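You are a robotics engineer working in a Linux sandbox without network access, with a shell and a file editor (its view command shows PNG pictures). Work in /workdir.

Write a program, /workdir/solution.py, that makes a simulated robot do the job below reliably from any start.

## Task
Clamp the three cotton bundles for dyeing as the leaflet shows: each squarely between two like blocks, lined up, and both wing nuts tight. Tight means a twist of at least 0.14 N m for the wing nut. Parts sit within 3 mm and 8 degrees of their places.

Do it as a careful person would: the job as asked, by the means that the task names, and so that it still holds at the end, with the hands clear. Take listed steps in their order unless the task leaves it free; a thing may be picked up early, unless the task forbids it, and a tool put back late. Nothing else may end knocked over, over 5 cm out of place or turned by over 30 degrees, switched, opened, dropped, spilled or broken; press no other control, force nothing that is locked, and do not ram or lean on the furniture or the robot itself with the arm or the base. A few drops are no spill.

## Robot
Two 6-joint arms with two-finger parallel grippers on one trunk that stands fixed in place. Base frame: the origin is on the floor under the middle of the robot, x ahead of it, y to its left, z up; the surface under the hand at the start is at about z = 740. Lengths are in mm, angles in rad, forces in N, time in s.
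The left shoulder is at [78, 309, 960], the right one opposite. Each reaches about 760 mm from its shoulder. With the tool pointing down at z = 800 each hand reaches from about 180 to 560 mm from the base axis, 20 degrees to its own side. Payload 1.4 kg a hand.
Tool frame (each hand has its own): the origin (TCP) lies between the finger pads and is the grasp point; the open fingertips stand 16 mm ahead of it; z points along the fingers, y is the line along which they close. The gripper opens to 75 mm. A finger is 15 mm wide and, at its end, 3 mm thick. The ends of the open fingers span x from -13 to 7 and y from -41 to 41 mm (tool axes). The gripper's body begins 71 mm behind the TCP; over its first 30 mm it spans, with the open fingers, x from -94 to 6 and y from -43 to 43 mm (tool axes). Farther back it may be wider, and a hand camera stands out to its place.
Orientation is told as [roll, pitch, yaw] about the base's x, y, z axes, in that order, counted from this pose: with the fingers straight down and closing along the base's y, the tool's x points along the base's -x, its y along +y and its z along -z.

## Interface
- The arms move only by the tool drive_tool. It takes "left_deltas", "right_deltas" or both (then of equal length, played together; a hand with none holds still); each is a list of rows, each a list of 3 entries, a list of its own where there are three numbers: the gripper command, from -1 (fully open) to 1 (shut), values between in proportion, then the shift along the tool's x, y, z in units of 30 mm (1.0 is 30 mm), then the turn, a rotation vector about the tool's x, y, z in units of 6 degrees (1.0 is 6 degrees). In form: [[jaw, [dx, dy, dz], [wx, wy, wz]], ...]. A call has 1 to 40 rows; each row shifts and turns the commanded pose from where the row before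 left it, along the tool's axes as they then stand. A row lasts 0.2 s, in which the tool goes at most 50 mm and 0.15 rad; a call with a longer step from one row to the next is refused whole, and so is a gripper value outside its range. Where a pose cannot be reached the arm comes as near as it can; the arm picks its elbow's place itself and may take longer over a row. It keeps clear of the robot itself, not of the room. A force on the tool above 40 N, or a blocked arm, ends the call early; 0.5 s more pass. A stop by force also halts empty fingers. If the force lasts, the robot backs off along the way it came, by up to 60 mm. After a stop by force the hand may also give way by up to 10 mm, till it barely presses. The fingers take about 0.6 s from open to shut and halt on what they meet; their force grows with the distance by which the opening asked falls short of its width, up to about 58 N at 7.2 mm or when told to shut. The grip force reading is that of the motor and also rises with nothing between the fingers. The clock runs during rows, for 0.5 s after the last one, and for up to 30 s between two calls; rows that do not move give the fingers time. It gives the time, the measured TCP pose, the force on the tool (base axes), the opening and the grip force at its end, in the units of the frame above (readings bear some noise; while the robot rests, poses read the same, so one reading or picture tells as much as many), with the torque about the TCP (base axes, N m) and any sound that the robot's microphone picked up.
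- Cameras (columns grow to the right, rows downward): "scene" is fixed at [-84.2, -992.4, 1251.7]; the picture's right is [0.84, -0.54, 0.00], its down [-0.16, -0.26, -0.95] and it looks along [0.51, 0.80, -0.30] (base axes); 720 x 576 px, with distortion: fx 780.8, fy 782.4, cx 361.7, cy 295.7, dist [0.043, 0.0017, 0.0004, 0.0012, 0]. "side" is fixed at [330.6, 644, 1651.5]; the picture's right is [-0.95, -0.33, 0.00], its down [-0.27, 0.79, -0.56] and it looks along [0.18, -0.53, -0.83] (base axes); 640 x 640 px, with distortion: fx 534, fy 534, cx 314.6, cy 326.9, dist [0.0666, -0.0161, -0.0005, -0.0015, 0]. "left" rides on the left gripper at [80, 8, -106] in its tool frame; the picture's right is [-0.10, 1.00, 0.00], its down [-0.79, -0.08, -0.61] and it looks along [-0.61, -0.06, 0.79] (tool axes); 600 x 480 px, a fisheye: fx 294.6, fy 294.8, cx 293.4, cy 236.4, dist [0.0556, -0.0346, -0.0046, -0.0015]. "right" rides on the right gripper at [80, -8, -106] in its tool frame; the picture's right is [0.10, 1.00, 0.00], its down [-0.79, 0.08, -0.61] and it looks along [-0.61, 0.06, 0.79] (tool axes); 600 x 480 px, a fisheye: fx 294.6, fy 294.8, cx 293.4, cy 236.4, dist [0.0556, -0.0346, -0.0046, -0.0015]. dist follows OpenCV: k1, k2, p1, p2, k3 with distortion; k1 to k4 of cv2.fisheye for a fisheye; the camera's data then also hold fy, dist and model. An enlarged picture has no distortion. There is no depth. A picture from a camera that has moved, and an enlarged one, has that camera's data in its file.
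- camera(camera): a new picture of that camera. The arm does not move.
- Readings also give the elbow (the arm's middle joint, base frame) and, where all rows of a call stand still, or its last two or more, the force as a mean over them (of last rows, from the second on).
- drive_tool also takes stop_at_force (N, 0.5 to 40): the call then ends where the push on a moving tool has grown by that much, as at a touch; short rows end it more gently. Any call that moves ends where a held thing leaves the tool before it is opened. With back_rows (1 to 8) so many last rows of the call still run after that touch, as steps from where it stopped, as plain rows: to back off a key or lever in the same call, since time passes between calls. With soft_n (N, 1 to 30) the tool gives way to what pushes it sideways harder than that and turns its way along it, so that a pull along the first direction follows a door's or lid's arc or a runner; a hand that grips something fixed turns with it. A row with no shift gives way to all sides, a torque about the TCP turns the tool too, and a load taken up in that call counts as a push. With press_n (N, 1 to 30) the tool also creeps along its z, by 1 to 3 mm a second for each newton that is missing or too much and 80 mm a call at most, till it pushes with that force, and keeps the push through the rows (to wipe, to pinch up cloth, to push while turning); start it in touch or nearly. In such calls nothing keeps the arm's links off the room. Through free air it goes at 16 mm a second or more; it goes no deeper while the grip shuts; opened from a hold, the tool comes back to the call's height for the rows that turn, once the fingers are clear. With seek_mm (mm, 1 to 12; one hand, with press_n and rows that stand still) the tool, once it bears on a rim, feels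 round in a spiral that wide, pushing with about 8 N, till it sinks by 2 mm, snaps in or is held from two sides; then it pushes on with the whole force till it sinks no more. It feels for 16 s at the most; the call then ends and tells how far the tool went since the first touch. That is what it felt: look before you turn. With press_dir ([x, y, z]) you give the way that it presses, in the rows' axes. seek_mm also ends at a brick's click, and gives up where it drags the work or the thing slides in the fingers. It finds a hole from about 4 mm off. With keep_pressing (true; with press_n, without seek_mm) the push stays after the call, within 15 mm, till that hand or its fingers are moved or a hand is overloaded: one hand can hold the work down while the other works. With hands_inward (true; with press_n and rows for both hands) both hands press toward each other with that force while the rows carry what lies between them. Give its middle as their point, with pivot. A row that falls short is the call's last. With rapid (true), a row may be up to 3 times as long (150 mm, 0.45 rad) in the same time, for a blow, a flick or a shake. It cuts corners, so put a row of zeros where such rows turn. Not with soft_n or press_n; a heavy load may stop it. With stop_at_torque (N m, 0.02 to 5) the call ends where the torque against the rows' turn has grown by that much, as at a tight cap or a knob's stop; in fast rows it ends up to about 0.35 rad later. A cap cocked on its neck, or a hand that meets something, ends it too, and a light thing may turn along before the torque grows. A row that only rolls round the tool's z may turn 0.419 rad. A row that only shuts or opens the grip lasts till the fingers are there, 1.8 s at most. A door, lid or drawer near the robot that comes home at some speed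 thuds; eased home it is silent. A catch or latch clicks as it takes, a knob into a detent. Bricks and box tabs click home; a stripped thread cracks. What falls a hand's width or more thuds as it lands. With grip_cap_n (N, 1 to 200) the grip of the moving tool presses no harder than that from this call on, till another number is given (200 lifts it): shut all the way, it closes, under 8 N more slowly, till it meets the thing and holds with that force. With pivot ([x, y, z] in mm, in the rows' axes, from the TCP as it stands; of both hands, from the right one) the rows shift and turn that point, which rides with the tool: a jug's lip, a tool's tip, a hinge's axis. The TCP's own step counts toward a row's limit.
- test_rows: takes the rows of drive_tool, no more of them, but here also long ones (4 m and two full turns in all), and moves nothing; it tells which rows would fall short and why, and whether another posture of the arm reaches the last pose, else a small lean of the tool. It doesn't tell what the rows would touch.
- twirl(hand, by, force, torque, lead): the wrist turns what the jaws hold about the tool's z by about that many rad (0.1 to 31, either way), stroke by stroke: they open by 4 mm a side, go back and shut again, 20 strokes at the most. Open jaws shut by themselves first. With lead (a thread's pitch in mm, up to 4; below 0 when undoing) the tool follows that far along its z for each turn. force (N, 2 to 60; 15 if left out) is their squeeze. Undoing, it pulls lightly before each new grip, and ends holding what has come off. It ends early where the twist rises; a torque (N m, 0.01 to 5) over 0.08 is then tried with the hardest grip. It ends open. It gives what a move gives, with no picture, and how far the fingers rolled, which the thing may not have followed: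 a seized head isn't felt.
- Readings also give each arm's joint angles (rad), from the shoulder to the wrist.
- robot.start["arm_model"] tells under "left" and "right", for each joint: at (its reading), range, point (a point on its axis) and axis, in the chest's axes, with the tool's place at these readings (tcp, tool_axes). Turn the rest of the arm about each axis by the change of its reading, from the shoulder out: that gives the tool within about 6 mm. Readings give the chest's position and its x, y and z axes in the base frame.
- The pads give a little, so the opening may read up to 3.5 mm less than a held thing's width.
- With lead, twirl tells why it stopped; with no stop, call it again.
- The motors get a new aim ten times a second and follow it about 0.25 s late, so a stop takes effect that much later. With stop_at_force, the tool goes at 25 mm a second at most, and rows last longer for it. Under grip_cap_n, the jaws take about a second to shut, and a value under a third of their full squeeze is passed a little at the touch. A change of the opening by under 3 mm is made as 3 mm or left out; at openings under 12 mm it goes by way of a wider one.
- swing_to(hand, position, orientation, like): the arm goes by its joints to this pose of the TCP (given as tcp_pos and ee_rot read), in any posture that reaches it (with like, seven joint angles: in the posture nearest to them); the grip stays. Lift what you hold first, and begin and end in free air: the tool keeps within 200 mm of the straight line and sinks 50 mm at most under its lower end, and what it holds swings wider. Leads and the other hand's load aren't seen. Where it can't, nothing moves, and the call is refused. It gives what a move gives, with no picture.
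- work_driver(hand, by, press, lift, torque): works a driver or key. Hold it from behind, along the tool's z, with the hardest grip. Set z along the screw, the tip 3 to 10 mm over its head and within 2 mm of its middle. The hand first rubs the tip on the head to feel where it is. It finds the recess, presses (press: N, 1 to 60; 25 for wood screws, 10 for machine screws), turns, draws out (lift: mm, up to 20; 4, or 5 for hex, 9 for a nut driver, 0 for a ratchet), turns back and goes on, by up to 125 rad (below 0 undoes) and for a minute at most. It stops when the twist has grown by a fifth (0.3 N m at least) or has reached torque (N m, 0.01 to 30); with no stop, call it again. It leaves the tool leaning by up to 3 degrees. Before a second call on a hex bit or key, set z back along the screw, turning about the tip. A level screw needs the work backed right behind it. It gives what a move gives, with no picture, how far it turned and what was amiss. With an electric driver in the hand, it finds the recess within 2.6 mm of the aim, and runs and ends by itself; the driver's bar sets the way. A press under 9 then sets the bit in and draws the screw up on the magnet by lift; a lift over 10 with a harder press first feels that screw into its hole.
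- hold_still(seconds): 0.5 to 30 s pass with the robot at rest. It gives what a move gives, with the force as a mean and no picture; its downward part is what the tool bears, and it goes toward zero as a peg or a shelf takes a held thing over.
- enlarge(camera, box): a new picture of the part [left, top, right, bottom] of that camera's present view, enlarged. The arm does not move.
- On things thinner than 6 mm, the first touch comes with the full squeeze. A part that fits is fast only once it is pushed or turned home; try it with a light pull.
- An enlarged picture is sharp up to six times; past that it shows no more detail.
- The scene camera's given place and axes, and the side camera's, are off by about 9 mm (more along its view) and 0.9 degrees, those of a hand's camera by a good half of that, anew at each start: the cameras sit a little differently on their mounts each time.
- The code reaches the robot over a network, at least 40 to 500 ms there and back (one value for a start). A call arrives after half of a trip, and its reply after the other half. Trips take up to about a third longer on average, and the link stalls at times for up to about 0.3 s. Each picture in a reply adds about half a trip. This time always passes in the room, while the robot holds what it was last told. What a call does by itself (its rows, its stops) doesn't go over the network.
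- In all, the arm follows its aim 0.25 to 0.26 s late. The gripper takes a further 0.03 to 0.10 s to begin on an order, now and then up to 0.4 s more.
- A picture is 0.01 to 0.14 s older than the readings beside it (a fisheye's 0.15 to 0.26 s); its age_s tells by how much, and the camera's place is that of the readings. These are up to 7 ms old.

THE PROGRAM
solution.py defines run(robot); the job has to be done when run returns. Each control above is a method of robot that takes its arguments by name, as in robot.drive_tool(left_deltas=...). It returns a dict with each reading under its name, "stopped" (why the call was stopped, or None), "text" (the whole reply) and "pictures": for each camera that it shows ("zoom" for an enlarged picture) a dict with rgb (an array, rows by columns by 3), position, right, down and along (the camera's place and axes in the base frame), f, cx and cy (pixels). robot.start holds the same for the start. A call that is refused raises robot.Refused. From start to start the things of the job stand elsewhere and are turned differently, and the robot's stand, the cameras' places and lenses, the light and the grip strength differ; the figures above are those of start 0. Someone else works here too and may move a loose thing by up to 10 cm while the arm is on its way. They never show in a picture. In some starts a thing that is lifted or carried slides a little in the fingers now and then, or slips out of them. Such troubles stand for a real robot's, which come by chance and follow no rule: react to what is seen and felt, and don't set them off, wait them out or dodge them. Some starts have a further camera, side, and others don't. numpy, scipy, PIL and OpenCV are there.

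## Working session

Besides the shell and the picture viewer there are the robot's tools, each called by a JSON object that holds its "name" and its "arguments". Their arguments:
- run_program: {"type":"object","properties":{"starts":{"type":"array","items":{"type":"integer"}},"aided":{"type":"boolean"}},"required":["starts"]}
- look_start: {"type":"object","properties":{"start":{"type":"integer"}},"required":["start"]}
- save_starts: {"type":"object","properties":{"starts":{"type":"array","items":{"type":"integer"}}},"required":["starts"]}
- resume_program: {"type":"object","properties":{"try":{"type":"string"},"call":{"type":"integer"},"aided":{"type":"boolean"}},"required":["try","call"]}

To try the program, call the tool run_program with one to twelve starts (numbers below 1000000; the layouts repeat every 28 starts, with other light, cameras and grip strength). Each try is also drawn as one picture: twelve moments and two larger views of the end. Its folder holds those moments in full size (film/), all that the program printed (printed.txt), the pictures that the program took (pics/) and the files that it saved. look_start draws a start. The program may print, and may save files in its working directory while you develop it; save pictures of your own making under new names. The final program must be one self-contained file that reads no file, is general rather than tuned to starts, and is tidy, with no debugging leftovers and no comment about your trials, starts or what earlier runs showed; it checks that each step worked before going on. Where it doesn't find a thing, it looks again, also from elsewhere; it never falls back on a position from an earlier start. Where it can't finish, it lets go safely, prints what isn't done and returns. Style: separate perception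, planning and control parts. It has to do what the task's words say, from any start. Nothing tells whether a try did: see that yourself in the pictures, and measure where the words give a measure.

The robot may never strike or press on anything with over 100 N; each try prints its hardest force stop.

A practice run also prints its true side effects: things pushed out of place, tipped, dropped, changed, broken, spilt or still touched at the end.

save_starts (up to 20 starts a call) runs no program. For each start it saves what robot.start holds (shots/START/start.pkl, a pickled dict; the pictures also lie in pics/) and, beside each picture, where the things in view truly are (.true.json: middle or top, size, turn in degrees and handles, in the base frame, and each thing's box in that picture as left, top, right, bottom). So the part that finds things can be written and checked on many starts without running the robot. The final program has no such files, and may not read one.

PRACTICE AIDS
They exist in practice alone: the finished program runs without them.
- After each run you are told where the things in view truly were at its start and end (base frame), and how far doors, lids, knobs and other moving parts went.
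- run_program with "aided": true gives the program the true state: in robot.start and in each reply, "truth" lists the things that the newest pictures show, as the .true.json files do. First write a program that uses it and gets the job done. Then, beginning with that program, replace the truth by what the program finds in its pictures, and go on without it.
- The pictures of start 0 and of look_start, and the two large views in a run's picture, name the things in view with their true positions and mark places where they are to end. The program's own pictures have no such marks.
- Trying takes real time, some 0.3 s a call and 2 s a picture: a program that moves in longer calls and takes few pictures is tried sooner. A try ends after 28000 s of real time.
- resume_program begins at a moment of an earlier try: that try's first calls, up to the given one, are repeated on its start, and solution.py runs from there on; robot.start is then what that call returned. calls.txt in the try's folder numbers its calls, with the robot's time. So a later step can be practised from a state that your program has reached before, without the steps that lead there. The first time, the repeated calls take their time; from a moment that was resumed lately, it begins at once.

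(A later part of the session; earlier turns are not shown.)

```bash
cd /workdir; cat dev/p3_arm.py; cat dev/m_drop.py; cat dev/tail.py; cat dev/lg.sh
```

```text
# ======================================================================================
# Perception: one estimate of the arms' errors and the parts' places
# ======================================================================================

UNKNOWNS = 132


class Estimate:
    """A Kalman filter over everything that the pictures tell about."""

    def __init__(self):
        self.covariance = np.zeros((UNKNOWNS, UNKNOWNS))
        self.unknowns = []

    def doubt(self, uncertain):
        return uncertain.slope @ self.covariance @ uncertain.slope.T + np.diag(np.square([0.1] * 3 + [0.001] * 3))

    def weigh(self, uncertain, fit):
        """The correction of all unknowns that a fit of this pose asks for, its gain, and its surprise."""
        doubt = self.doubt(uncertain)
        axes = np.kron(np.eye(2), uncertain.value[:3, :3].T @ fit.place[:3, :3])
        information = axes @ fit.information @ axes.T
        damping = np.linalg.inv(np.eye(6) + information @ doubt)
        force = damping @ (information @ twist_between(uncertain.value, fit.place) + axes @ fit.pull)
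        spread = self.covariance @ uncertain.slope.T
        return spread @ force, spread @ damping @ information @ spread.T, math.sqrt(abs(force @ doubt @ force))

    def absorb(self, uncertain, fit):
        correction, gain, _ = self.weigh(uncertain, fit)
        self.covariance -= (gain + gain.T) / 2
        for unknown in self.unknowns:
            unknown.correct(correction[unknown.rows])


class Uncertain:
    """A pose, and how a small twist of it depends on the estimate's unknowns."""

    def __init__(self, value, rows=slice(0, 0), slope=0.0):
        self.value = value
        self.slope = np.zeros((6, UNKNOWNS))
        self.slope[:, rows] = slope

    def __matmul__(self, other):
        slope = adjoint(inverse(other.value)) @ self.slope + other.slope
        return Uncertain(self.value @ other.value, slice(None), slope)

    def inverse(self):
        return Uncertain(inverse(self.value), slice(None), -adjoint(self.value) @ self.slope)


class Unknown:
    """A pose or a list of numbers in the estimate; a spread is a list of standard deviations."""

    def __init__(self, estimate, value, spread):
        first = estimate.unknowns[-1].rows.stop if estimate.unknowns else 0
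        self.rows = slice(first, first + len(spread))
        self.covariance = estimate.covariance
        self.value = value
        self.loosen(spread)
        estimate.unknowns.append(self)

    def loosen(self, spread, kept=1.0):
        self.covariance[self.rows] *= kept
        self.covariance[:, self.rows] *= kept
        self.covariance[self.rows, self.rows] += np.diag(np.square(spread))

    def reset(self, value, spread):
        self.value = value
        self.loosen(spread, kept=0.0)

    def correct(self, step):
        self.value = self.value + step if self.value.ndim == 1 else self.value @ twist_pose(step)

    def uncertain(self):
        return Uncertain(self.value, self.rows, np.eye(6))


def spread(sideways, up, tilt, yaw):
    """Standard deviations of a twist, from millimetres and degrees."""
    return np.array([sideways, sideways, up, tilt * DEG, tilt * DEG, yaw * DEG])


SHOULDER_OUT, UPPER_ARM, FOREARM, WRIST_LINK = 20.0, 264.0, 252.2, 74.0
WRIST_IN_TOOL = np.array([-44.0, 0.0, -166.3])
JOINT_RANGES = np.array([(-1.6, 1.6), (-1.2, 1.9), (0.36, 2.65), (-1.1, 1.70), (-1.35, 1.35), (-1.98, 1.98)])
HAND_OUTPOSTS = [(80, 0, -106), (0, 25, -85), (0, -25, -85), (-70, 25, -85), (-70, -25, -85)]
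PLATFORM_CORNER = (196, 450, 862)
ARM_ERRORS = np.r_[np.array([0.6, 1.0, 1.0, 4.0, 4.0, 6.0, 1.0, 1.0, 1.0, 0.25, 0.7, 0.25]) * DEG, 20, 20, 20]
DRIFT = spread(1.4, 1.0, 0.3, 0.25)


class Arm:
    """An arm's readings, and how its true pose differs from them.

    The joints are: azimuth, upper arm from upright, bend of elbow, bend of wrist, lean, roll.
    The errors are an offset for each, six terms of sag and a shift of the whole arm; what they
    leave out is the drift, which holds only near the pose at which it was seen.
    """

    def __init__(self, name, estimate, reply):
        self.name = name
        self.side = 1 if name == 'left' else -1
        self.root = np.array([60.0, 300.0 * self.side, 960.0])
        self.errors = Unknown(estimate, np.zeros(len(ARM_ERRORS)), ARM_ERRORS)
        self.drift = Unknown(estimate, np.eye(4), DRIFT)
        self.mount = Unknown(estimate, np.eye(4), spread(4, 6, 0.5, 0.5))
        self.calibrated = False
        self.read = None
        self.note(reply)
        self.fisheye = View(reply['pictures'][name])
        self.lens = inverse(self.read) @ self.fisheye.pose
        usual = tool_pose(self.point(0.0, 420, 820), 0.0, 0.15)
        position_is_about_right = Fit(usual, 1.0, 1.0, np.diag([1 / 5 ** 2] * 3 + [0] * 3), np.zeros(6))
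        estimate.absorb(self.uncertain(usual), position_is_about_right)

    def note(self, reply):
        turned = Rotation.from_euler('xyz', reply[self.name + '_ee_rot']).as_matrix()
        self.opening = reply[self.name + '_grip_width']
        self.note_pose(pose(turned @ FINGERS_DOWN, reply[self.name + '_tcp_pos']))

    def note_pose(self, read):
        if self.read is not None:
            step = twist_between(self.read, read)
            kept = math.exp(-(length(step[:3]) + 150 * length(step[3:])) / 150)
            self.drift.value = blend(np.eye(4), self.drift.value, kept)
            self.drift.loosen(DRIFT * math.sqrt(1 - kept ** 2), kept)
        self.read = read

    def point(self, azimuth, radius, z):
        return np.r_[(self.root + radius * heading(azimuth))[:2], z]

    def polar(self, point):
        x, y = point[:2] - self.root[:2]
        return math.atan2(y, x), math.hypot(x, y)

    def joints(self, tool):
        """The joint angles for a pose; beyond the arm's length, those of the stretched arm."""
        x, y, z = apply(tool, WRIST_IN_TOOL) - self.root
        azimuth = math.atan2(y, x)
        local = rotation((0, 0, -azimuth)) @ tool[:3, :3]
        lean = math.asin(max(-1.0, min(1.0, local[1, 2])))
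        slope = math.atan2(local[0, 2], local[2, 2]) % (2 * math.pi)
        roll = math.atan2(-local[1, 0], local[1, 1])
        out = math.hypot(x, y) - SHOULDER_OUT - WRIST_LINK * math.sin(slope)
        up = z - WRIST_LINK * math.cos(slope)
        cosine = (out * out + up * up - UPPER_ARM ** 2 - FOREARM ** 2) / (2 * UPPER_ARM * FOREARM)
        elbow = math.acos(max(-1.0, min(1.0, cosine)))
        upper = math.atan2(out, up) - math.atan2(FOREARM * math.sin(elbow), UPPER_ARM + FOREARM * math.cos(elbow))
        return np.array([azimuth, upper, elbow, slope - upper - elbow, lean, roll])

    def forward(self, joints):
        azimuth, upper, elbow, wrist, lean, roll = joints
        slopes = np.cumsum([upper, elbow, wrist])
        links = np.array([UPPER_ARM, FOREARM, WRIST_LINK])
        centre = self.point(azimuth, SHOULDER_OUT + links @ np.sin(slopes), self.root[2] + links @ np.cos(slopes))
        turned = Rotation.from_euler('ZYX', (azimuth, slopes[2], -lean)).as_matrix() @ rotation((0, 0, -roll))
        return pose(turned, centre - turned @ WRIST_IN_TOOL)

    def skeleton(self, tool):
        """Points along the middle of the arm, from the shoulder to the palm and out to the camera."""
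        azimuth, upper, elbow = self.joints(tool)[:3]
        knots = [self.point(azimuth, SHOULDER_OUT, self.root[2])]
        for link, slope in ((UPPER_ARM, upper), (FOREARM, upper + elbow)):
            knots.append(knots[-1] + link * (math.sin(slope) * heading(azimuth) + (0, 0, math.cos(slope))))
        knots += list(apply(tool, [WRIST_IN_TOOL, (-44, 0, -80), (60, 0, -106)]))
        return np.vstack([np.linspace(a, b, 5) for a, b in zip(knots, knots[1:])])

    def true_pose(self, read, errors=None):
        errors = self.errors.value if errors is None else errors
        joints = self.joints(read)
        upper, forearm, hand = np.cumsum(joints[1:4])
        sag = errors[6:12] * np.sin([upper, forearm, hand, joints[5] + math.pi / 2, joints[4], joints[5]])
        bent = joints + errors[:6] + (0, sag[0], sag[1], sag[2] + sag[3], sag[4] + sag[5], 0)
        return shift(*errors[12:]) @ self.forward(bent) @ inverse(self.forward(joints)) @ read

    def reading_for(self, tool, rounds=3):
        """What the arm must read for the tool to truly stand at this pose."""
        read = tool
        for _ in range(rounds):
            read = read @ inverse(self.true_pose(read) @ self.drift.value) @ tool
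        return read

    def slack(self, tool):
        """How far the joints stay inside their ranges at this pose; below zero it is out of reach."""
        joints = self.joints(self.reading_for(tool, rounds=1))
        return float(np.minimum(joints - JOINT_RANGES[:, 0], JOINT_RANGES[:, 1] - joints).min())

    def meets_body(self, tool):
        """Whether the camera or the hand would come too near the robot's platform or the arm's own foot."""
        outposts = apply(self.reading_for(tool, rounds=1), HAND_OUTPOSTS)
        return bool((np.abs(outposts) < PLATFORM_CORNER).all(1).any()) or self.polar(outposts[0])[1] < 105

    @property
    def pose(self):
        return self.true_pose(self.read) @ self.drift.value

    def uncertain(self, read=None):
        read = self.read if read is None else read
        tool = self.true_pose(read)
        slope = [twist_between(tool, self.true_pose(read, self.errors.value + 1e-4 * step)) / 1e-4
                 for step in np.eye(len(ARM_ERRORS))]
        return Uncertain(tool, self.errors.rows, np.transpose(slope)) @ self.drift.uncertain()

    def camera_in_tool(self):
        return Uncertain(self.lens) @ self.mount.uncertain()


ON_TABLE = spread(1000, 0.3, 0.3, 60)
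NUDGED = spread(2.5, 0.3, 0.3, 4)
IN_FINGERS = spread(2.5, 2.0, 3, 3)
BAR_IN_FINGERS = np.array([2.5, 0.2, 2.0, 0.3 * DEG, 3 * DEG, 0.15 * DEG])


class Part:
    """A thing of the job.  Its holder is None for the table, else the base or an arm.

    A part that is settled in its place on the base serves as a mark of where the base is.
    """

    def __init__(self, shape, estimate):
        self.shape = shape
        self.local = Unknown(estimate, np.eye(4), ON_TABLE)
        self.holder = None
        self.found = self.settled = False

    def put(self, holder, place, doubt):
        """From now on the part moves with this holder; `place` is its pose in the room."""
        self.holder, self.settled = holder, False
        self.local.reset(place if holder is None else inverse(holder.pose) @ place,
                         np.r_[doubt[:5], min(doubt[5], self.shape.symmetry / 4)])

    def play(self):
        """How the part may shift on its holder."""
        if self.holder is None:
            return NUDGED
        return BAR_IN_FINGERS if self.shape is BAR else IN_FINGERS

    @property
    def pose(self):
        return self.local.value if self.holder is None else self.holder.pose @ self.local.value

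    @property
    def position(self):
        return self.pose[:3, 3]

    def uncertain(self):
        return self.local.uncertain() if self.holder is None else self.holder.uncertain() @ self.local.uncertain()
import random as _random
DROP_P = 0.5
def main(job):
    px = job.scene.robot
    rng = _random.Random(int(px.start['left_tcp_pos'][0] * 10 + px.start['right_tcp_pos'][1] * 1000))
    tried = set(); send = Hand._send; travel = Hand.travel; flag = {}
    def trav(self, goal):
        held = [p for p in job.scene.parts if p.holder is self.arm]
        if held and held[0] not in tried:
            tried.add(held[0])
            if rng.random() < DROP_P: flag['part'] = held[0]
        try: return travel(self, goal)
        finally: flag.clear()
    def snd(self, twists, **o):
        twists = list(twists)
        if 'part' not in flag or len(twists) < 6: return send(self, twists, **o)
        part = flag.pop('part'); k = rng.randint(1, len(twists) - 3)
        jaw = 1 - 2 * (GRIPS[part.shape.name].width + 4) / WIDEST_OPENING
        rows = [[self.jaw if i < k else jaw, (t[:3] / 30).tolist(), (t[3:] / (6 * DEG)).tolist()] for i, t in enumerate(twists[:k + 2])]
        self.arm.note(px.drive_tool(**{self.arm.name + '_deltas': rows}))
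        self.jaw = 1.0; send(self, np.zeros((5, 6)))
        T = (px.camera(camera=self.arm.name).get('truth') or []); T = T['things'] if isinstance(T, dict) else T
        c = [t for t in T if part.shape.name in t['name'].split()]
        t = min(c, key=lambda t: length((np.array(t['centre']) - part.position)[:2])) if c else None
        msg = 'DROP %s%d row %d/%d at %s base %s -> %s' % (part.shape.name, job.scene.parts.index(part), k, len(twists), part.position.astype(int), apply(inverse(job.base.pose), part.position)[:2].astype(int), t and (np.array(t['centre']).astype(int), t['tilt']))
        log(msg)
        if t is None or 3 < t['tilt'] < 177 or t['foot_top_z'][0] > 742 or part.shape is NUT and t['tilt'] > 3: print(_ST['call'], msg.replace('array', ''))
        raise Trouble('dropped')
    Hand.travel = trav; Hand._send = snd
    job.tighten = lambda slot: True
    job.run()


# ---------------------------------------------------------------- development only
import pickle as _pickle, time as _time, traceback as _tb
np.set_printoptions(precision=1, suppress=True, linewidth=200)
_LOG = open('log.txt', 'w'); _FITS = []; _TRUTHS = []; _ST = dict(call=0, truth=None, t=0)
def log(*a): print('[%d %.0fs]' % (_ST['call'], _ST['t']), *a, file=_LOG, flush=True)
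def _fmt(t): return '(%.1f %.1f %.1f|%.1f %.1f %.1f)' % (*t[:3], *(t[3:] / DEG))
def _abs(p): return '(%.1f %.1f %.1f yaw %.1f tilt %.1f)' % (*p[:3, 3], yaw_of(p) / DEG, tilt_of(p) / DEG)
class _Proxy:
    def __init__(s, robot): s._r = robot; s.start = robot.start; s.Refused = robot.Refused
    def __getattr__(s, name):
        def call(**k):
            _ST['call'] += 1
            try: r = getattr(s._r, name)(**k)
            except Exception as e: log('REFUSED', name, e); raise
            if r.get('truth'): _ST['truth'] = r['truth']
            if 'time' in r: _ST['t'] = r['time']
            if name not in ('camera', 'enlarge'):
                h = 'left' if 'left_deltas' in k or k.get('hand') == 'left' else 'right'
                o = {a: b for a, b in k.items() if 'deltas' not in a}
                log(name, h, len(k.get(h + '_deltas', [])), o or '', r.get(h + '_tcp_pos'), 'F', r.get(h + '_mean force') or r.get(h + '_force'), 'T', r.get(h + '_wrist_torque'), 'w', r.get(h + '_grip_width'), r.get(h + '_gripper_force'), 'J', ' '.join('%.2f' % x for x in r.get(h + '_joint angles') or r.get(h + '_joint_angles') or []), r['stopped'] or '',
                    *[l for l in r['text'].split('\n') if (':' not in l[:26] and 'joints allow' not in l) or 'sound' in l.lower() or 'heard' in l.lower()][:3])
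            return r
        return call
def _true(part):
    T = _ST['truth']
    if not T: return None
    if isinstance(T, dict): T = T['things']
    c = [t for t in T if part.shape.name in t['name'].split()]
    if not c: return None
    t = min(c, key=lambda t: length(np.array(t['centre']) - part.position - (0, 0, part.shape.height / 2)))
    z = t['foot_top_z'][0] if not t.get('tilt') or part.shape is BASE else t['centre'][2] - part.shape.height / 2
    return level_pose(*(np.array(t['centre']) - 6.25 * ('triangle' in t['name']) * heading((t['yaw'] + 90) * DEG))[:2], z, t['yaw'] * DEG), t.get('tilt', 0)
def _err(job, part):
    t = _true(part)
    if t is None: return ''
    d = part.position - t[0][:3, 3]; out = 'err %s %.1f' % (d, wrap(yaw_of(part.pose) - yaw_of(t[0]), part.shape.symmetry) / DEG)
    b = _true(job.base)
    if b is not None and part is not job.base and part.holder is not None:
        a = inverse(job.base.pose) @ part.pose; c = inverse(b[0]) @ t[0]
        out = 'onbase est %s true %s %s' % (_abs(a), _abs(c), t[1])
    return out
_match = match
def match(view, shape, expected, doubt):
    fit = _match(view, shape, expected, doubt)
    nm = lambda s: s.name if s.name != 'finger' else round(np.abs(s.corners[:, 1]).min() * 2)
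    _FITS.append(dict(call=getattr(view, 'call', 0), shape=nm(shape), expected=expected, doubt=doubt, screens=[(nm(s), p, m) for s, p, m in view.screens], place=fit.place, support=fit.support, shown=fit.shown))
    return fit
def _wrap(cls, name, after):
    f = getattr(cls, name)
    def g(self, *a, **k):
        r = f(self, *a, **k); after(self, r, *a); return r
    setattr(cls, name, g)
_wrap(Scene, '_view', lambda s, v, *a: setattr(v, 'call', _ST['call']))
def _m(tag):
    def after(s, ok, view, part, *a):
        f = _FITS[-1]
        log(' ', tag, '#%d' % (len(_FITS) - 1), part.shape.name, s.parts.index(part), 'OK' if ok else 'FAIL', 'sup %.2f shown %.2f d %.0f' % (f['support'], f['shown'], length(f['place'][:3, 3])), _fmt(twist_between(f['expected'], f['place'])), _err(s, part) if ok else '')
    return after
_wrap(Scene, 'measure', _m('measure')); _wrap(Scene, '_adopt', _m('adopt'))
_wrap(Scene, 'calibrate_camera', lambda s, ok, arm: log('calibrate', arm.calibrated, '%.2f' % max(f['support'] for f in _FITS[-7:]), _fmt(twist_between(np.eye(4), arm.mount.value))))
def _state(job):
    s = job.scene; H = [None, s.base] + s.arms
    return dict(cov=s.estimate.covariance.copy(), values=[u.value for u in s.estimate.unknowns], parts=[(H.index(p.holder), p.found) for p in s.parts], table=s.table_outline, depth=s.table_depth,
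                arms=[(a.read, a.lens, a.opening, job.hands[a].jaw) for a in s.arms], slots=[s.parts.index(x.part) if x.part else None for x in getattr(job, 'slots', [])],
                lenses={a.name: {k: v for k, v in job.scene.robot.start['pictures'][a.name].items() if k != 'rgb'} for a in s.arms}, call=_ST['call'])
def _restore(job, st):
    s = job.scene; H = [None, s.base] + s.arms
    s.estimate.covariance[:] = st['cov']; s.table_outline = st['table']; s.table_depth = st.get('depth', 660)
    for u, v in zip(s.estimate.unknowns, st['values']): u.value = v
    for p, (h, f) in zip(s.parts, st['parts']): p.holder, p.found = H[h], f
    for a, (r, l, o, j) in zip(s.arms, st['arms']): a.read, a.lens, a.opening, job.hands[a].jaw = r, l, o, j
    for x, i in zip(getattr(job, 'slots', []), st['slots']):
        x.part = None if i is None else s.parts[i]
        if x.part:
            x.part.settled = x.shape is not NUT
            if x.is_pocket: x.part.local.reset(x.shape.turned_like(x.place, x.part.local.value), SEATED)
def checkpoint(job, tag):
    _pickle.dump(_state(job), open('state_%04d.pkl' % _ST['call'], 'wb')); log('CHECKPOINT', tag)
def report(job):
    for a in job.scene.arms: log(a.name, 'errors', a.errors.value[:12] / DEG, a.errors.value[12:])
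    for i, p in enumerate(job.scene.parts): log(i, p.shape.name, _abs(p.pose) if p.found else 'MISSING')
def _trace(name):
    if not hasattr(Job, name): return
    f = getattr(Job, name)
    def g(self, *a, **k):
        d = lambda x: '%s%d' % (x.shape.name, self.scene.parts.index(x)) if isinstance(x, Part) else getattr(x, 'label', None) or (x.arm.name if hasattr(x, 'arm') else '')
        if name in ('fit_bar', 'start_nut', 'tighten'): verdict(self, self.scene.robot, False)
        if name in CHECKPOINTS: checkpoint(self, name + ' ' + ' '.join(map(d, a)))
        else: log('>', name, *map(d, a))
        try: return f(self, *a, **k)
        except Trouble as e: log('TROUBLE in', name, e); raise
    setattr(Job, name, g)
CHECKPOINTS = ['fill', 'slide_base', 'tighten', 'draw_in']
for _n in CHECKPOINTS + ['survey', 'take', 'set_down', 'recover', 'bring', 'insert', 'start_nut', 'fit_bar']: _trace(_n)
def verdict(job, px, show=True):
    """True errors of the parts on the base, from the practice aid."""
    if not _ST['truth']: return
    T = px.camera(camera='scene').get('truth'); T = T['things'] if isinstance(T, dict) else T
    b = [t for t in T if 'base' in t['name'].split()][0]; B = level_pose(*b['centre'][:2], TABLE_Z, b['yaw'] * DEG)
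    e = job.base.pose; dy = wrap(yaw_of(e) - yaw_of(B), math.pi)
    def centroid(t):
        c = np.array(t['centre'], float)
        return c - 6.25 * heading((t['yaw'] + 90) * DEG) if 'triangle' in t['name'] else c
    B = level_pose(*b['centre'][:2], TABLE_Z, yaw_of(e) - dy); out = []
    for s in job.slots:
        c = [(t, apply(inverse(B), centroid(t)) - s.place[:3, 3] - (0, 0, s.shape.height / 2)) for t in T if s.shape.name in t['name'].split()]
        if not c or s.part is None: continue
        t, d = min(c, key=lambda o: length(o[1]))
        out.append('%s(%.0f %.0f|%.0f)' % (s.shape.name[:2], d[0], d[1], wrap(t['yaw'] * DEG - yaw_of(B), s.shape.symmetry) / DEG if s.shape is not NUT else t['centre'][2]))
        if show: log('true', s.label, d, 'est', _fmt(twist_between(s.shape.turned_like(s.place, s.part.local.value), s.part.local.value)))
    log('VERDICT', *out); _TRUTHS.append((_ST['call'], T)); _pickle.dump(_TRUTHS, open('truths.pkl', 'wb'))
    if show: print(*out)
RESUME = None; MAIN = None
def run(robot):
    px = _Proxy(robot); t0 = _time.process_time()
    if RESUME:
        st = _pickle.loads(__import__('base64').b64decode(RESUME)); _ST['call'] = st['call']
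        px.start = dict(robot.start, pictures={k: dict(v, rgb=np.zeros((480, 600, 3))) for k, v in st['lenses'].items()})
    job = Job(px)
    if RESUME: _restore(job, st)
    try: MAIN(job) if MAIN else job.run()
    except Exception: log(_tb.format_exc()); print(_tb.format_exc().strip().split("\n")[-1])
    report(job); checkpoint(job, 'end')
    try: verdict(job, px)
    except Exception: log(_tb.format_exc())
    _pickle.dump(_FITS, open('fits.pkl', 'wb'))
    print('calls', _ST['call'], 'sim', _ST['t'], 'cpu %.0f' % (_time.process_time() - t0), 'missing', [p.shape.name for p in job.scene.parts if not p.found])
#!/bin/bash
# lg.sh RUN [from] [to] : short log
f=$(ls -d /workdir/runs/$1* | head -1)/log.txt
awk -v a=${2:-0} -v b=${3:-99999} '/^\[/{n=substr($1,2)+0} n>=a&&n<=b' $f | grep -E "${4:-CHECKPOINT|TROUBLE|> |line_up|down|sits|FAIL|REFUSED|Error|stop|reach}" | cut -c1-${5:-170}
```

```bash
cd /workdir; ls runs | grep -E "^06[34]" | tr '\n' ' '; echo; for r in 063_start229 063_start233 064_start259 064_start268 064_start257; do echo == $r; cat runs/$r*/printed.txt | cut -c1-220 | head -12; done; cat dev/m_dropbar.py; cat dev/pics.py; cat dev/ed.py; cat dev/lib.py | head -40
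```

```text
063_start229 063_start231 063_start233 063_start235 063_start237 063_start240 063_start245 063_start250 064_start257 064_start259 064_start261 064_start265 064_start268 064_start273 
== 063_start229
28 DROP round3 row 18/30 at [417 219 854] base [-120    7] -> (([440, 258, 757]), 38)
Stopped: no way to move the round.
Not done: the lower round block is not in place; the lower square block is not in place; the lower triangle block is not in place; the bundle on the round block is not in place; the bundle on the square block is not in p

calls 159 sim 529.5 cpu 149 missing []
== 063_start233
152 DROP bundle6 row 14/24 at [350 128 805] base [-77 -24] -> (([373,  97, 760]), 19)
Stopped: no bundle is found.
Not done: the bundle on the triangle block is not in place; the upper round block is not in place; the upper square block is not in place; the upper triangle block is not in place; the bar is not in place; the wing nut b
ro(-0 1|-0) sq(-1 -1|0) tr(-1 -1|-1) bu(-0 1|-1) bu(0 -0|0)
calls 993 sim 2842.1 cpu 584 missing ['bundle']
== 064_start259
267 DROP bar9 row 8/15 at [443 219 858] base [ 1 -2] -> (([539, 224, 746]), 180)
281 DROP bar9 row 27/34 at [445 222 857] base [6 0] -> (([541, 229, 746]), 180)
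295 DROP bar9 row 6/13 at [443 218 859] base [ 2 -1] -> (([528, 217, 746]), 0)
309 DROP bar9 row 30/36 at [439 226 861] base [7 0] -> (([321, 223, 746]), 0)
Not done: the upper triangle block is not tight; the bar is not tight.
ro(0 -0|-0) sq(0 0|1) tr(-0 1|-0) bu(0 7|-4) bu(1 5|-5) bu(2 2|-4) ro(1 10|-0) sq(5 5|2) tr(-0 1|-0) ba(-1 -1|0)
calls 385 sim 824.1 cpu 160 missing []
== 064_start268
344 DROP bar9 row 7/15 at [414 154 863] base [-2  5] -> (([488, 141, 746]), 180)
377 DROP bar9 row 7/13 at [413 155 858] base [-3  5] -> (([477, 190, 746]), 0)
393 DROP bar9 row 8/12 at [412 153 854] base [-1  1] -> (([466, 180, 746]), 0)
430 DROP bar9 row 5/14 at [427 178 845] base [-20  22] -> (([452, 233, 746]), 0)
Not done: the upper triangle block is not tight; the bar is not tight.
ro(0 1|0) sq(1 -0|0) tr(-2 -1|0) bu(-2 -0|1) bu(0 -0|0) bu(-2 -0|-1) ro(0 1|0) sq(1 -0|0) tr(-0 -0|-2) ba(1 -0|0)
calls 516 sim 1158.6 cpu 199 missing []
== 064_start257
215 DROP bar9 row 9/15 at [365 115 859] base [-2  2] -> (([425,  78, 746]), 180)
232 DROP bar9 row 5/12 at [359 117 859] base [-2 -5] -> (([463,  71, 746]), 0)
247 DROP bar9 row 4/12 at [365 118 859] base [-3  1] -> (([408, 100, 755]), 31)
Stopped: no way to move the bar.
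Not done: the bar is not in place; the upper triangle block is not tight; the bar is not tight.
ro(-0 -0|0) sq(0 -1|0) tr(-0 -1|0) bu(1 -4|2) bu(1 -3|2) bu(2 -3|-8) ro(0 -3|-0) sq(0 -1|2) tr(1 -5|-1)
calls 347 sim 850.0 cpu 246 missing []
import random as _random
DROP_P = 0.5
def main(job):
    px = job.scene.robot
    rng = _random.Random(int(px.start['left_tcp_pos'][0] * 10 + px.start['right_tcp_pos'][1] * 1000))
    tried = set(); send = Hand._send; travel = Hand.travel; flag = {}
    def trav(self, goal):
        held = [p for p in job.scene.parts if p.holder is self.arm]
        if held and held[0].shape is BAR and len(tried) < 4 and length((goal - job.base.pose)[:2, 3]) < 60:
            tried.add(len(tried)); flag['part'] = held[0]
        try: return travel(self, goal)
        finally: flag.clear()
    def snd(self, twists, **o):
        twists = list(twists)
        if 'part' not in flag or len(twists) < 6: return send(self, twists, **o)
        part = flag.pop('part'); k = rng.randint(len(twists) // 3, len(twists) - 3)
        jaw = 1 - 2 * (GRIPS[part.shape.name].width + 4) / WIDEST_OPENING
        rows = [[self.jaw if i < k else jaw, (t[:3] / 30).tolist(), (t[3:] / (6 * DEG)).tolist()] for i, t in enumerate(twists[:k + 2])]
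        self.arm.note(px.drive_tool(**{self.arm.name + '_deltas': rows}))
        self.jaw = 1.0; send(self, np.zeros((5, 6)))
        T = (px.camera(camera=self.arm.name).get('truth') or []); T = T['things'] if isinstance(T, dict) else T
        c = [t for t in T if part.shape.name in t['name'].split()]
        t = min(c, key=lambda t: length((np.array(t['centre']) - part.position)[:2])) if c else None
        msg = 'DROP %s%d row %d/%d at %s base %s -> %s' % (part.shape.name, job.scene.parts.index(part), k, len(twists), part.position.astype(int), apply(inverse(job.base.pose), part.position)[:2].astype(int), t and (np.array(t['centre']).astype(int), t['tilt']))
        log(msg)
        verdict(job, px, False)
        if True or 3 < t['tilt'] < 177 or t['foot_top_z'][0] > 742 or part.shape is NUT and t['tilt'] > 3: print(_ST['call'], msg.replace('array', ''))
        raise Trouble('dropped')
    Hand.travel = trav; Hand._send = snd
    job.tighten = lambda slot: True; job.slots = job.slots[:-2]
    job.run()
"""pics.py RUN call... -> m.png"""
from fitview import *
run=folder(sys.argv[1]); ims=[]
for c in map(int,sys.argv[2:]):
    im=picture(run,c)['rgb'].copy(); im=cv2.resize(im,(600,int(600*im.shape[0]/im.shape[1]))); cv2.putText(im,'c%d'%c,(4,22),0,.7,(255,0,0),2); ims.append(im)
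mont(ims,cols=min(3,len(ims)),w=600 if len(ims)<7 else 480)
def sub(f,a,b,n=1):
    s=open(f).read(); assert s.count(a)>=1,(f,a[:60]); assert n==0 or s.count(a)==n,(f,a[:60],s.count(a)); open(f,'w').write(s.replace(a,b))
def between(f,a,b,new):
    s=open(f).read(); i=s.index(a); j=s.index(b,i) if b else len(s); open(f,'w').write(s[:i]+new+s[j:])
import glob,os,pickle,sys
_d=os.path.dirname(os.path.abspath(__file__))
for _f in sorted(glob.glob(_d+'/p[0-9]_*.py')): exec(compile(open(_f).read(),_f,'exec'))
from mont import mont
sys.path.insert(0,'/workdir')
np.set_printoptions(precision=2,suppress=True,linewidth=200)
def overlay(view,items,S=2,crop=None):
    im=cv2.resize(view.rgb.astype(np.uint8),None,fx=S,fy=S,interpolation=cv2.INTER_CUBIC); allp=[]
    for shape,place in items:
        e=project_edges(view,shape,place); allp.append(e.uv)
        for p,o in zip(e.uv,e.outline): cv2.circle(im,tuple(int(round(x*16)) for x in (p+.5)*S-.5),14,(255,0,255) if o else (0,255,0),-1,cv2.LINE_AA,4)
    if crop and len(np.vstack(allp)):
        p=np.vstack(allp)*S; c=(p.min(0)+p.max(0))/2; r=(p.max(0)-p.min(0)).max()/2+crop
        im=cv2.getRectSubPix(im,(int(2*r),int(2*r)),tuple(c))
    return im
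def true_pose(t): return level_pose(t['centre'][0],t['centre'][1],t['foot_top_z'][0],t['yaw']*DEG)
def reading_pose(r,h): return pose(Rotation.from_euler('xyz',r[h+'_ee_rot']).as_matrix()@FINGERS_DOWN,r[h+'_tcp_pos'])
def restored(run,call):
    from layouts import start
    run=run if '/' in run else glob.glob(f'/workdir/runs/{run}*')[0]
    fs=sorted(glob.glob(run+'/state_*.pkl')); f=[x for x in fs if int(x[-8:-4])<=call][-1]; st=pickle.load(open(f,'rb'))
    class R: pass
    r=R(); r.start=start(int(run.split('start')[-1])%28); job=Job(r)
    t=open(_d+'/tail.py').read(); exec(t[t.index('def _restore'):t.index('def checkpoint')],globals()); _restore(job,st); return job
```

```bash
cd /workdir; cat dev/p1_shapes.py; sed -n 1,40p dev/p0_geometry.py
```

```text
# ======================================================================================
# Shapes
# ======================================================================================

class Solid:
    """A convex body with sample points along its edges; a bevel takes so much off the sharp ones."""

    def __init__(self, vertices, spacing=2.5, bevel=0.0):
        self.vertices = np.asarray(vertices, float)
        hull = ConvexHull(self.vertices)
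        self.planes = np.unique(hull.equations.round(5), axis=0)
        points, tangents, normals = [], [], []
        for face, (corners, neighbours) in enumerate(zip(hull.simplices, hull.neighbors)):
            for k, other in enumerate(neighbours):
                pair = hull.equations[[face, other], :3]
                if other < face or pair[0] @ pair[1] > 0.99999:
                    continue
                a, b = self.vertices[np.delete(corners, k)]
                count = max(1, round(length(b - a) / spacing))
                points += [a + (b - a) * (i + 0.5) / count for i in range(count)]
                tangents += [unit(b - a)] * count
                normals += [pair] * count
        self.points, self.tangents, self.normals = map(np.array, (points, tangents, normals))
        self.sharp = (self.normals[:, 0] * self.normals[:, 1]).sum(1) < 0.75
        self.points -= bevel * unit(self.normals.sum(1)) * self.sharp[:, None]

    def keep_edges(self, kept):
        self.points, self.tangents, self.normals, self.sharp = (
            rows[kept] for rows in (self.points, self.tangents, self.normals, self.sharp))

    def distance(self, points):
        """About how far the points lie outside; negative inside."""
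        return (points @ self.planes[:, :3].T + self.planes[:, 3]).max(-1)

    def hides(self, eye, points, margin):
        """Which of the lines of sight from the eye to the points pass through the body."""
        at_eye = self.planes[:, :3] @ eye + self.planes[:, 3] - margin
        slope = (points - eye) @ self.planes[:, :3].T
        cross = -at_eye / np.where(np.abs(slope) < 1e-9, 1e-9, slope)
        enter = np.where(slope < 0, cross, 0).max(1)
        leave = np.where(slope >= 0, cross, 1).min(1)
        return enter < np.minimum(leave, 1)


def polygon(corners, radius, centre=(0, 0), phase=0.0):
    angles = phase + np.arange(corners) * 2 * math.pi / corners
    return np.c_[np.cos(angles), np.sin(angles)] * radius + centre


def circle(radius, centre=(0, 0), corners=32):
    return polygon(corners, radius * (1 + 4 / corners ** 2), centre)


def rectangle(x, y, centre=(0, 0)):
    return np.array([(x, y), (-x, y), (-x, -y), (x, -y)]) / 2 + centre


def triangle(side, centre=(0, 0)):
    return polygon(3, side / math.sqrt(3), centre, math.pi / 2)


def loft(lower, bottom, upper, top, spacing=2.5, bevel=0.0):
    return Solid([(*corner, bottom) for corner in lower] + [(*corner, top) for corner in upper], spacing, bevel)


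def prism(outline, bottom, top, spacing=2.5, bevel=0.0):
    return loft(outline, bottom, outline, top, spacing, bevel)


def rim(outline, z, spacing=2.5):
    """Rows of point and tangent along the rim of a recess in an upper face."""
    solid = prism(outline, z - 5, z, spacing)
    return np.c_[solid.points, solid.tangents][solid.points[:, 2] > z - 1e-6]


@dataclass(eq=False)
class Shape:
    """A kind of thing.  A part's origin is the middle of its underside."""
    name: str
    solids: list
    symmetry: float = 2 * math.pi        # the least turn about z that leaves it alike
    rims: list = field(default_factory=list)
    rods: list = field(default_factory=list)        # upright steel: x, y, bottom, top, radius
    coloured: int = 1                    # so many of the solids have the thing's own colour
    outline_only: bool = False           # the edges between its own faces cannot be made out

    def __post_init__(self):
        self.bodies = self.solids + [prism(circle(r, (x, y), 8), bottom, top) for x, y, bottom, top, r in self.rods]
        self.corners = np.vstack([body.vertices for body in self.bodies])
        self.points = np.vstack([body.points for body in self.bodies])
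        self.height = float(self.corners[:, 2].max())
        self.radius = float(np.linalg.norm(self.corners[:, :2], axis=1).max())

    def edges(self, eye):
        """Rows for the edges seen from the eye: point, tangent, way out of the outline, rod's radius."""
        rows = [np.c_[points, np.zeros((len(points), 4))] for points in self.rims]
        for index, solid in enumerate(self.solids):
            facing = np.einsum('nk,nfk->nf', unit(eye - solid.points), solid.normals)
            outline = (facing > 0).sum(1) == 1
            outward = solid.normals.sum(1) * outline[:, None] * (index < self.coloured)
            seen = outline | (solid.sharp & (facing.min(1) > 0.08) & (not self.outline_only))
            rows.append(np.c_[solid.points, solid.tangents, outward, np.zeros(len(seen))][seen])
        rows = np.vstack(rows)
        if len(self.bodies) > 1:
            rows = rows[~self.hides(eye, rows[:, :3])]
        rods = [(x, y, z, 0, 0, 1, 0, 0, 0, r) for x, y, bottom, top, r in self.rods
                for z in np.arange(bottom + 5, top - 3, 2.0)]
        return np.vstack([rows, np.reshape(rods, (-1, 10))])

    def likenesses(self):
        """Turns about z that leave the shape alike; eighteen for a round one."""
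        step = max(self.symmetry, math.pi / 9)
        return [turn(z=k * step) for k in range(round(2 * math.pi / step))]

    def turned_like(self, place, wanted):
        """The shape at this place, under the pose that is turned most nearly like the wanted one."""
        angle = yaw_of(inverse(place) @ wanted)
        return place @ turn(z=angle - wrap(angle, self.symmetry))

    def hides(self, eye, points, margin=-0.2):
        return np.any([body.hides(eye, points, margin) for body in self.bodies], axis=0)

    def distance(self, points):
        return np.min([body.distance(points) for body in self.bodies], axis=0)


BOARD_TOP, POCKET_FLOOR, STUD_TOP = 16.0, 12.0, 87.5
STUDS = (-130.0, 130.0)
POCKETS = {'round': (-76.0, 0.0), 'square': (0.0, 0.0), 'triangle': (76.0, -4.0)}
WING = [(4.8, 1.15), (12.55, 4.8), (18.0, 11.6), (18.0, 14.6), (14.95, 19.35), (10.05, 18.6), (4.8, 7.85)]
BAR_TOP, HUB_TOP, THREAD_PITCH = 76.0, 10.0, 1.0


def stud_end(x):
    """What stands out of the bar."""
    shank = prism(circle(2.85, (x, 0), 20), BAR_TOP, STUD_TOP - 1.8, 1.2)
    shank.keep_edges(np.abs(shank.tangents[:, 2]) > 0.5)
    tip = loft(circle(2.85, (x, 0), 20), STUD_TOP - 1.8, circle(1.95, (x, 0), 20), STUD_TOP)
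    tip.keep_edges(tip.points[:, 2] > STUD_TOP - 1.5)
    return [shank, tip]


BASE = Shape(
    'base',
    [prism(rectangle(300, 72), 1, BOARD_TOP, 4)] + stud_end(STUDS[0]) + stud_end(STUDS[1]),
    rims=[rim(circle(19.6, POCKETS['round']), BOARD_TOP),
          rim(rectangle(34.4, 34.4, POCKETS['square']), BOARD_TOP, 3),
          rim(triangle(45.6, POCKETS['triangle']), BOARD_TOP, 3)],
    rods=[(x, 0, BOARD_TOP, BAR_TOP, 2.9) for x in STUDS])
BLOCKS = [Shape('round', [prism(circle(18.85, corners=48), 0, 16, bevel=0.3)], DEG),
          Shape('square', [prism(rectangle(33.6, 33.6), 0, 16, bevel=0.4)], math.pi / 2),
          Shape('triangle', [prism(triangle(43.3), 0, 16, bevel=0.5)], 2 * math.pi / 3)]
BUNDLE = Shape('bundle', [prism(rectangle(52, 52), 0, 20, bevel=0.5)], math.pi / 2, outline_only=True)
BAR = Shape('bar', [prism(rectangle(300, 40), 0, 12, 3, bevel=0.45)], math.pi,
            [rim(circle(3.7, (x, 0), 20), 12) for x in STUDS])
NUT = Shape(
    'nut',
    [loft(circle(9.5), 1.4, circle(8.85), 2.05, 1.8),
     loft(circle(6.4, corners=24), 2.1, circle(5.88, corners=24), HUB_TOP, 1.6)]
    + [Solid([(side * x, y, z) for x, z in WING for y in (-1.55, 1.55)], 1.6) for side in (-1, 1)],
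    math.pi, [rim(circle(3.32), HUB_TOP)], coloured=0)

# Cuts through a finger in the tool's frame: z, back x, front x, thickness.
FINGER = [(16.0, -6.5, 6.5, 2.5), (-12.8, -31.8, 7.8, 6.3), (-51.0, -65.0, 9.0, 21.3)]
FINGER_ROOT = [(-12.8, -38.0, 7.8, 6.3), (-42.0, -96.0, 9.0, 20.0), (-70.0, -96.0, 9.0, 26.0)]
WIDEST_OPENING = 75
PALM = Shape('palm', [prism(rectangle(107, 130, (-42.5, 0)), -102, -58, 12)])
WRIST_AND_CAMERA = [prism(rectangle(90, 80, (-44, 0)), -200, -102, 20),
                    prism(rectangle(30, 46, (86, 0)), -127, -94, 10)]


def finger_solids(opening, cuts, spacing):
    return [Solid([(x, side * (opening / 2 + y), z) for z, back, front, thickness in pair
                   for x in (back, front) for y in (0, thickness)], spacing)
            for side in (-1, 1) for pair in zip(cuts, cuts[1:])]


@functools.lru_cache(maxsize=None)
def finger_shape(opening):
    """Both fingers as the hand's camera sees them, in the tool's frame."""
    solids = finger_solids(opening, FINGER, 2.5)
    for solid in solids:
        solid.keep_edges(np.abs(solid.points[:, 2] - FINGER[1][0]) > 0.1)
    return Shape('finger', solids, coloured=len(solids), outline_only=True)


@functools.lru_cache(maxsize=None)
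def gripper_shape(opening):
    """The room that the whole hand takes, in the tool's frame."""
    fingers = finger_solids(opening, FINGER[:2], 7) + finger_solids(opening, FINGER_ROOT, 14)
    return Shape('gripper', fingers + PALM.solids + WRIST_AND_CAMERA)
"""Clamp three cotton bundles between like resist blocks, as the dye clamp's leaflet shows.

The file has five parts: geometry, shapes of the parts, perception, planning and control,
and the job itself.  Lengths are in mm, angles in rad; a pose is a 4 x 4 matrix.
"""
import contextlib
import functools
import itertools
import math
from dataclasses import dataclass, field

import cv2
import numpy as np
from scipy.ndimage import gaussian_filter1d
from scipy.spatial import ConvexHull
from scipy.spatial.transform import Rotation

# ======================================================================================
# Geometry
# ======================================================================================

TABLE_Z = 740.0
DEG = math.pi / 180
FINGERS_DOWN = np.diag([-1.0, 1.0, -1.0])


def rotation(vector):
    return cv2.Rodrigues(np.asarray(vector, float))[0]


def rotation_vector(matrix):
    return Rotation.from_matrix(matrix).as_rotvec()


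def pose(rot=None, position=(0, 0, 0)):
    out = np.eye(4)
    if rot is not None:
        out[:3, :3] = rot
    out[:3, 3] = position
    return out
```

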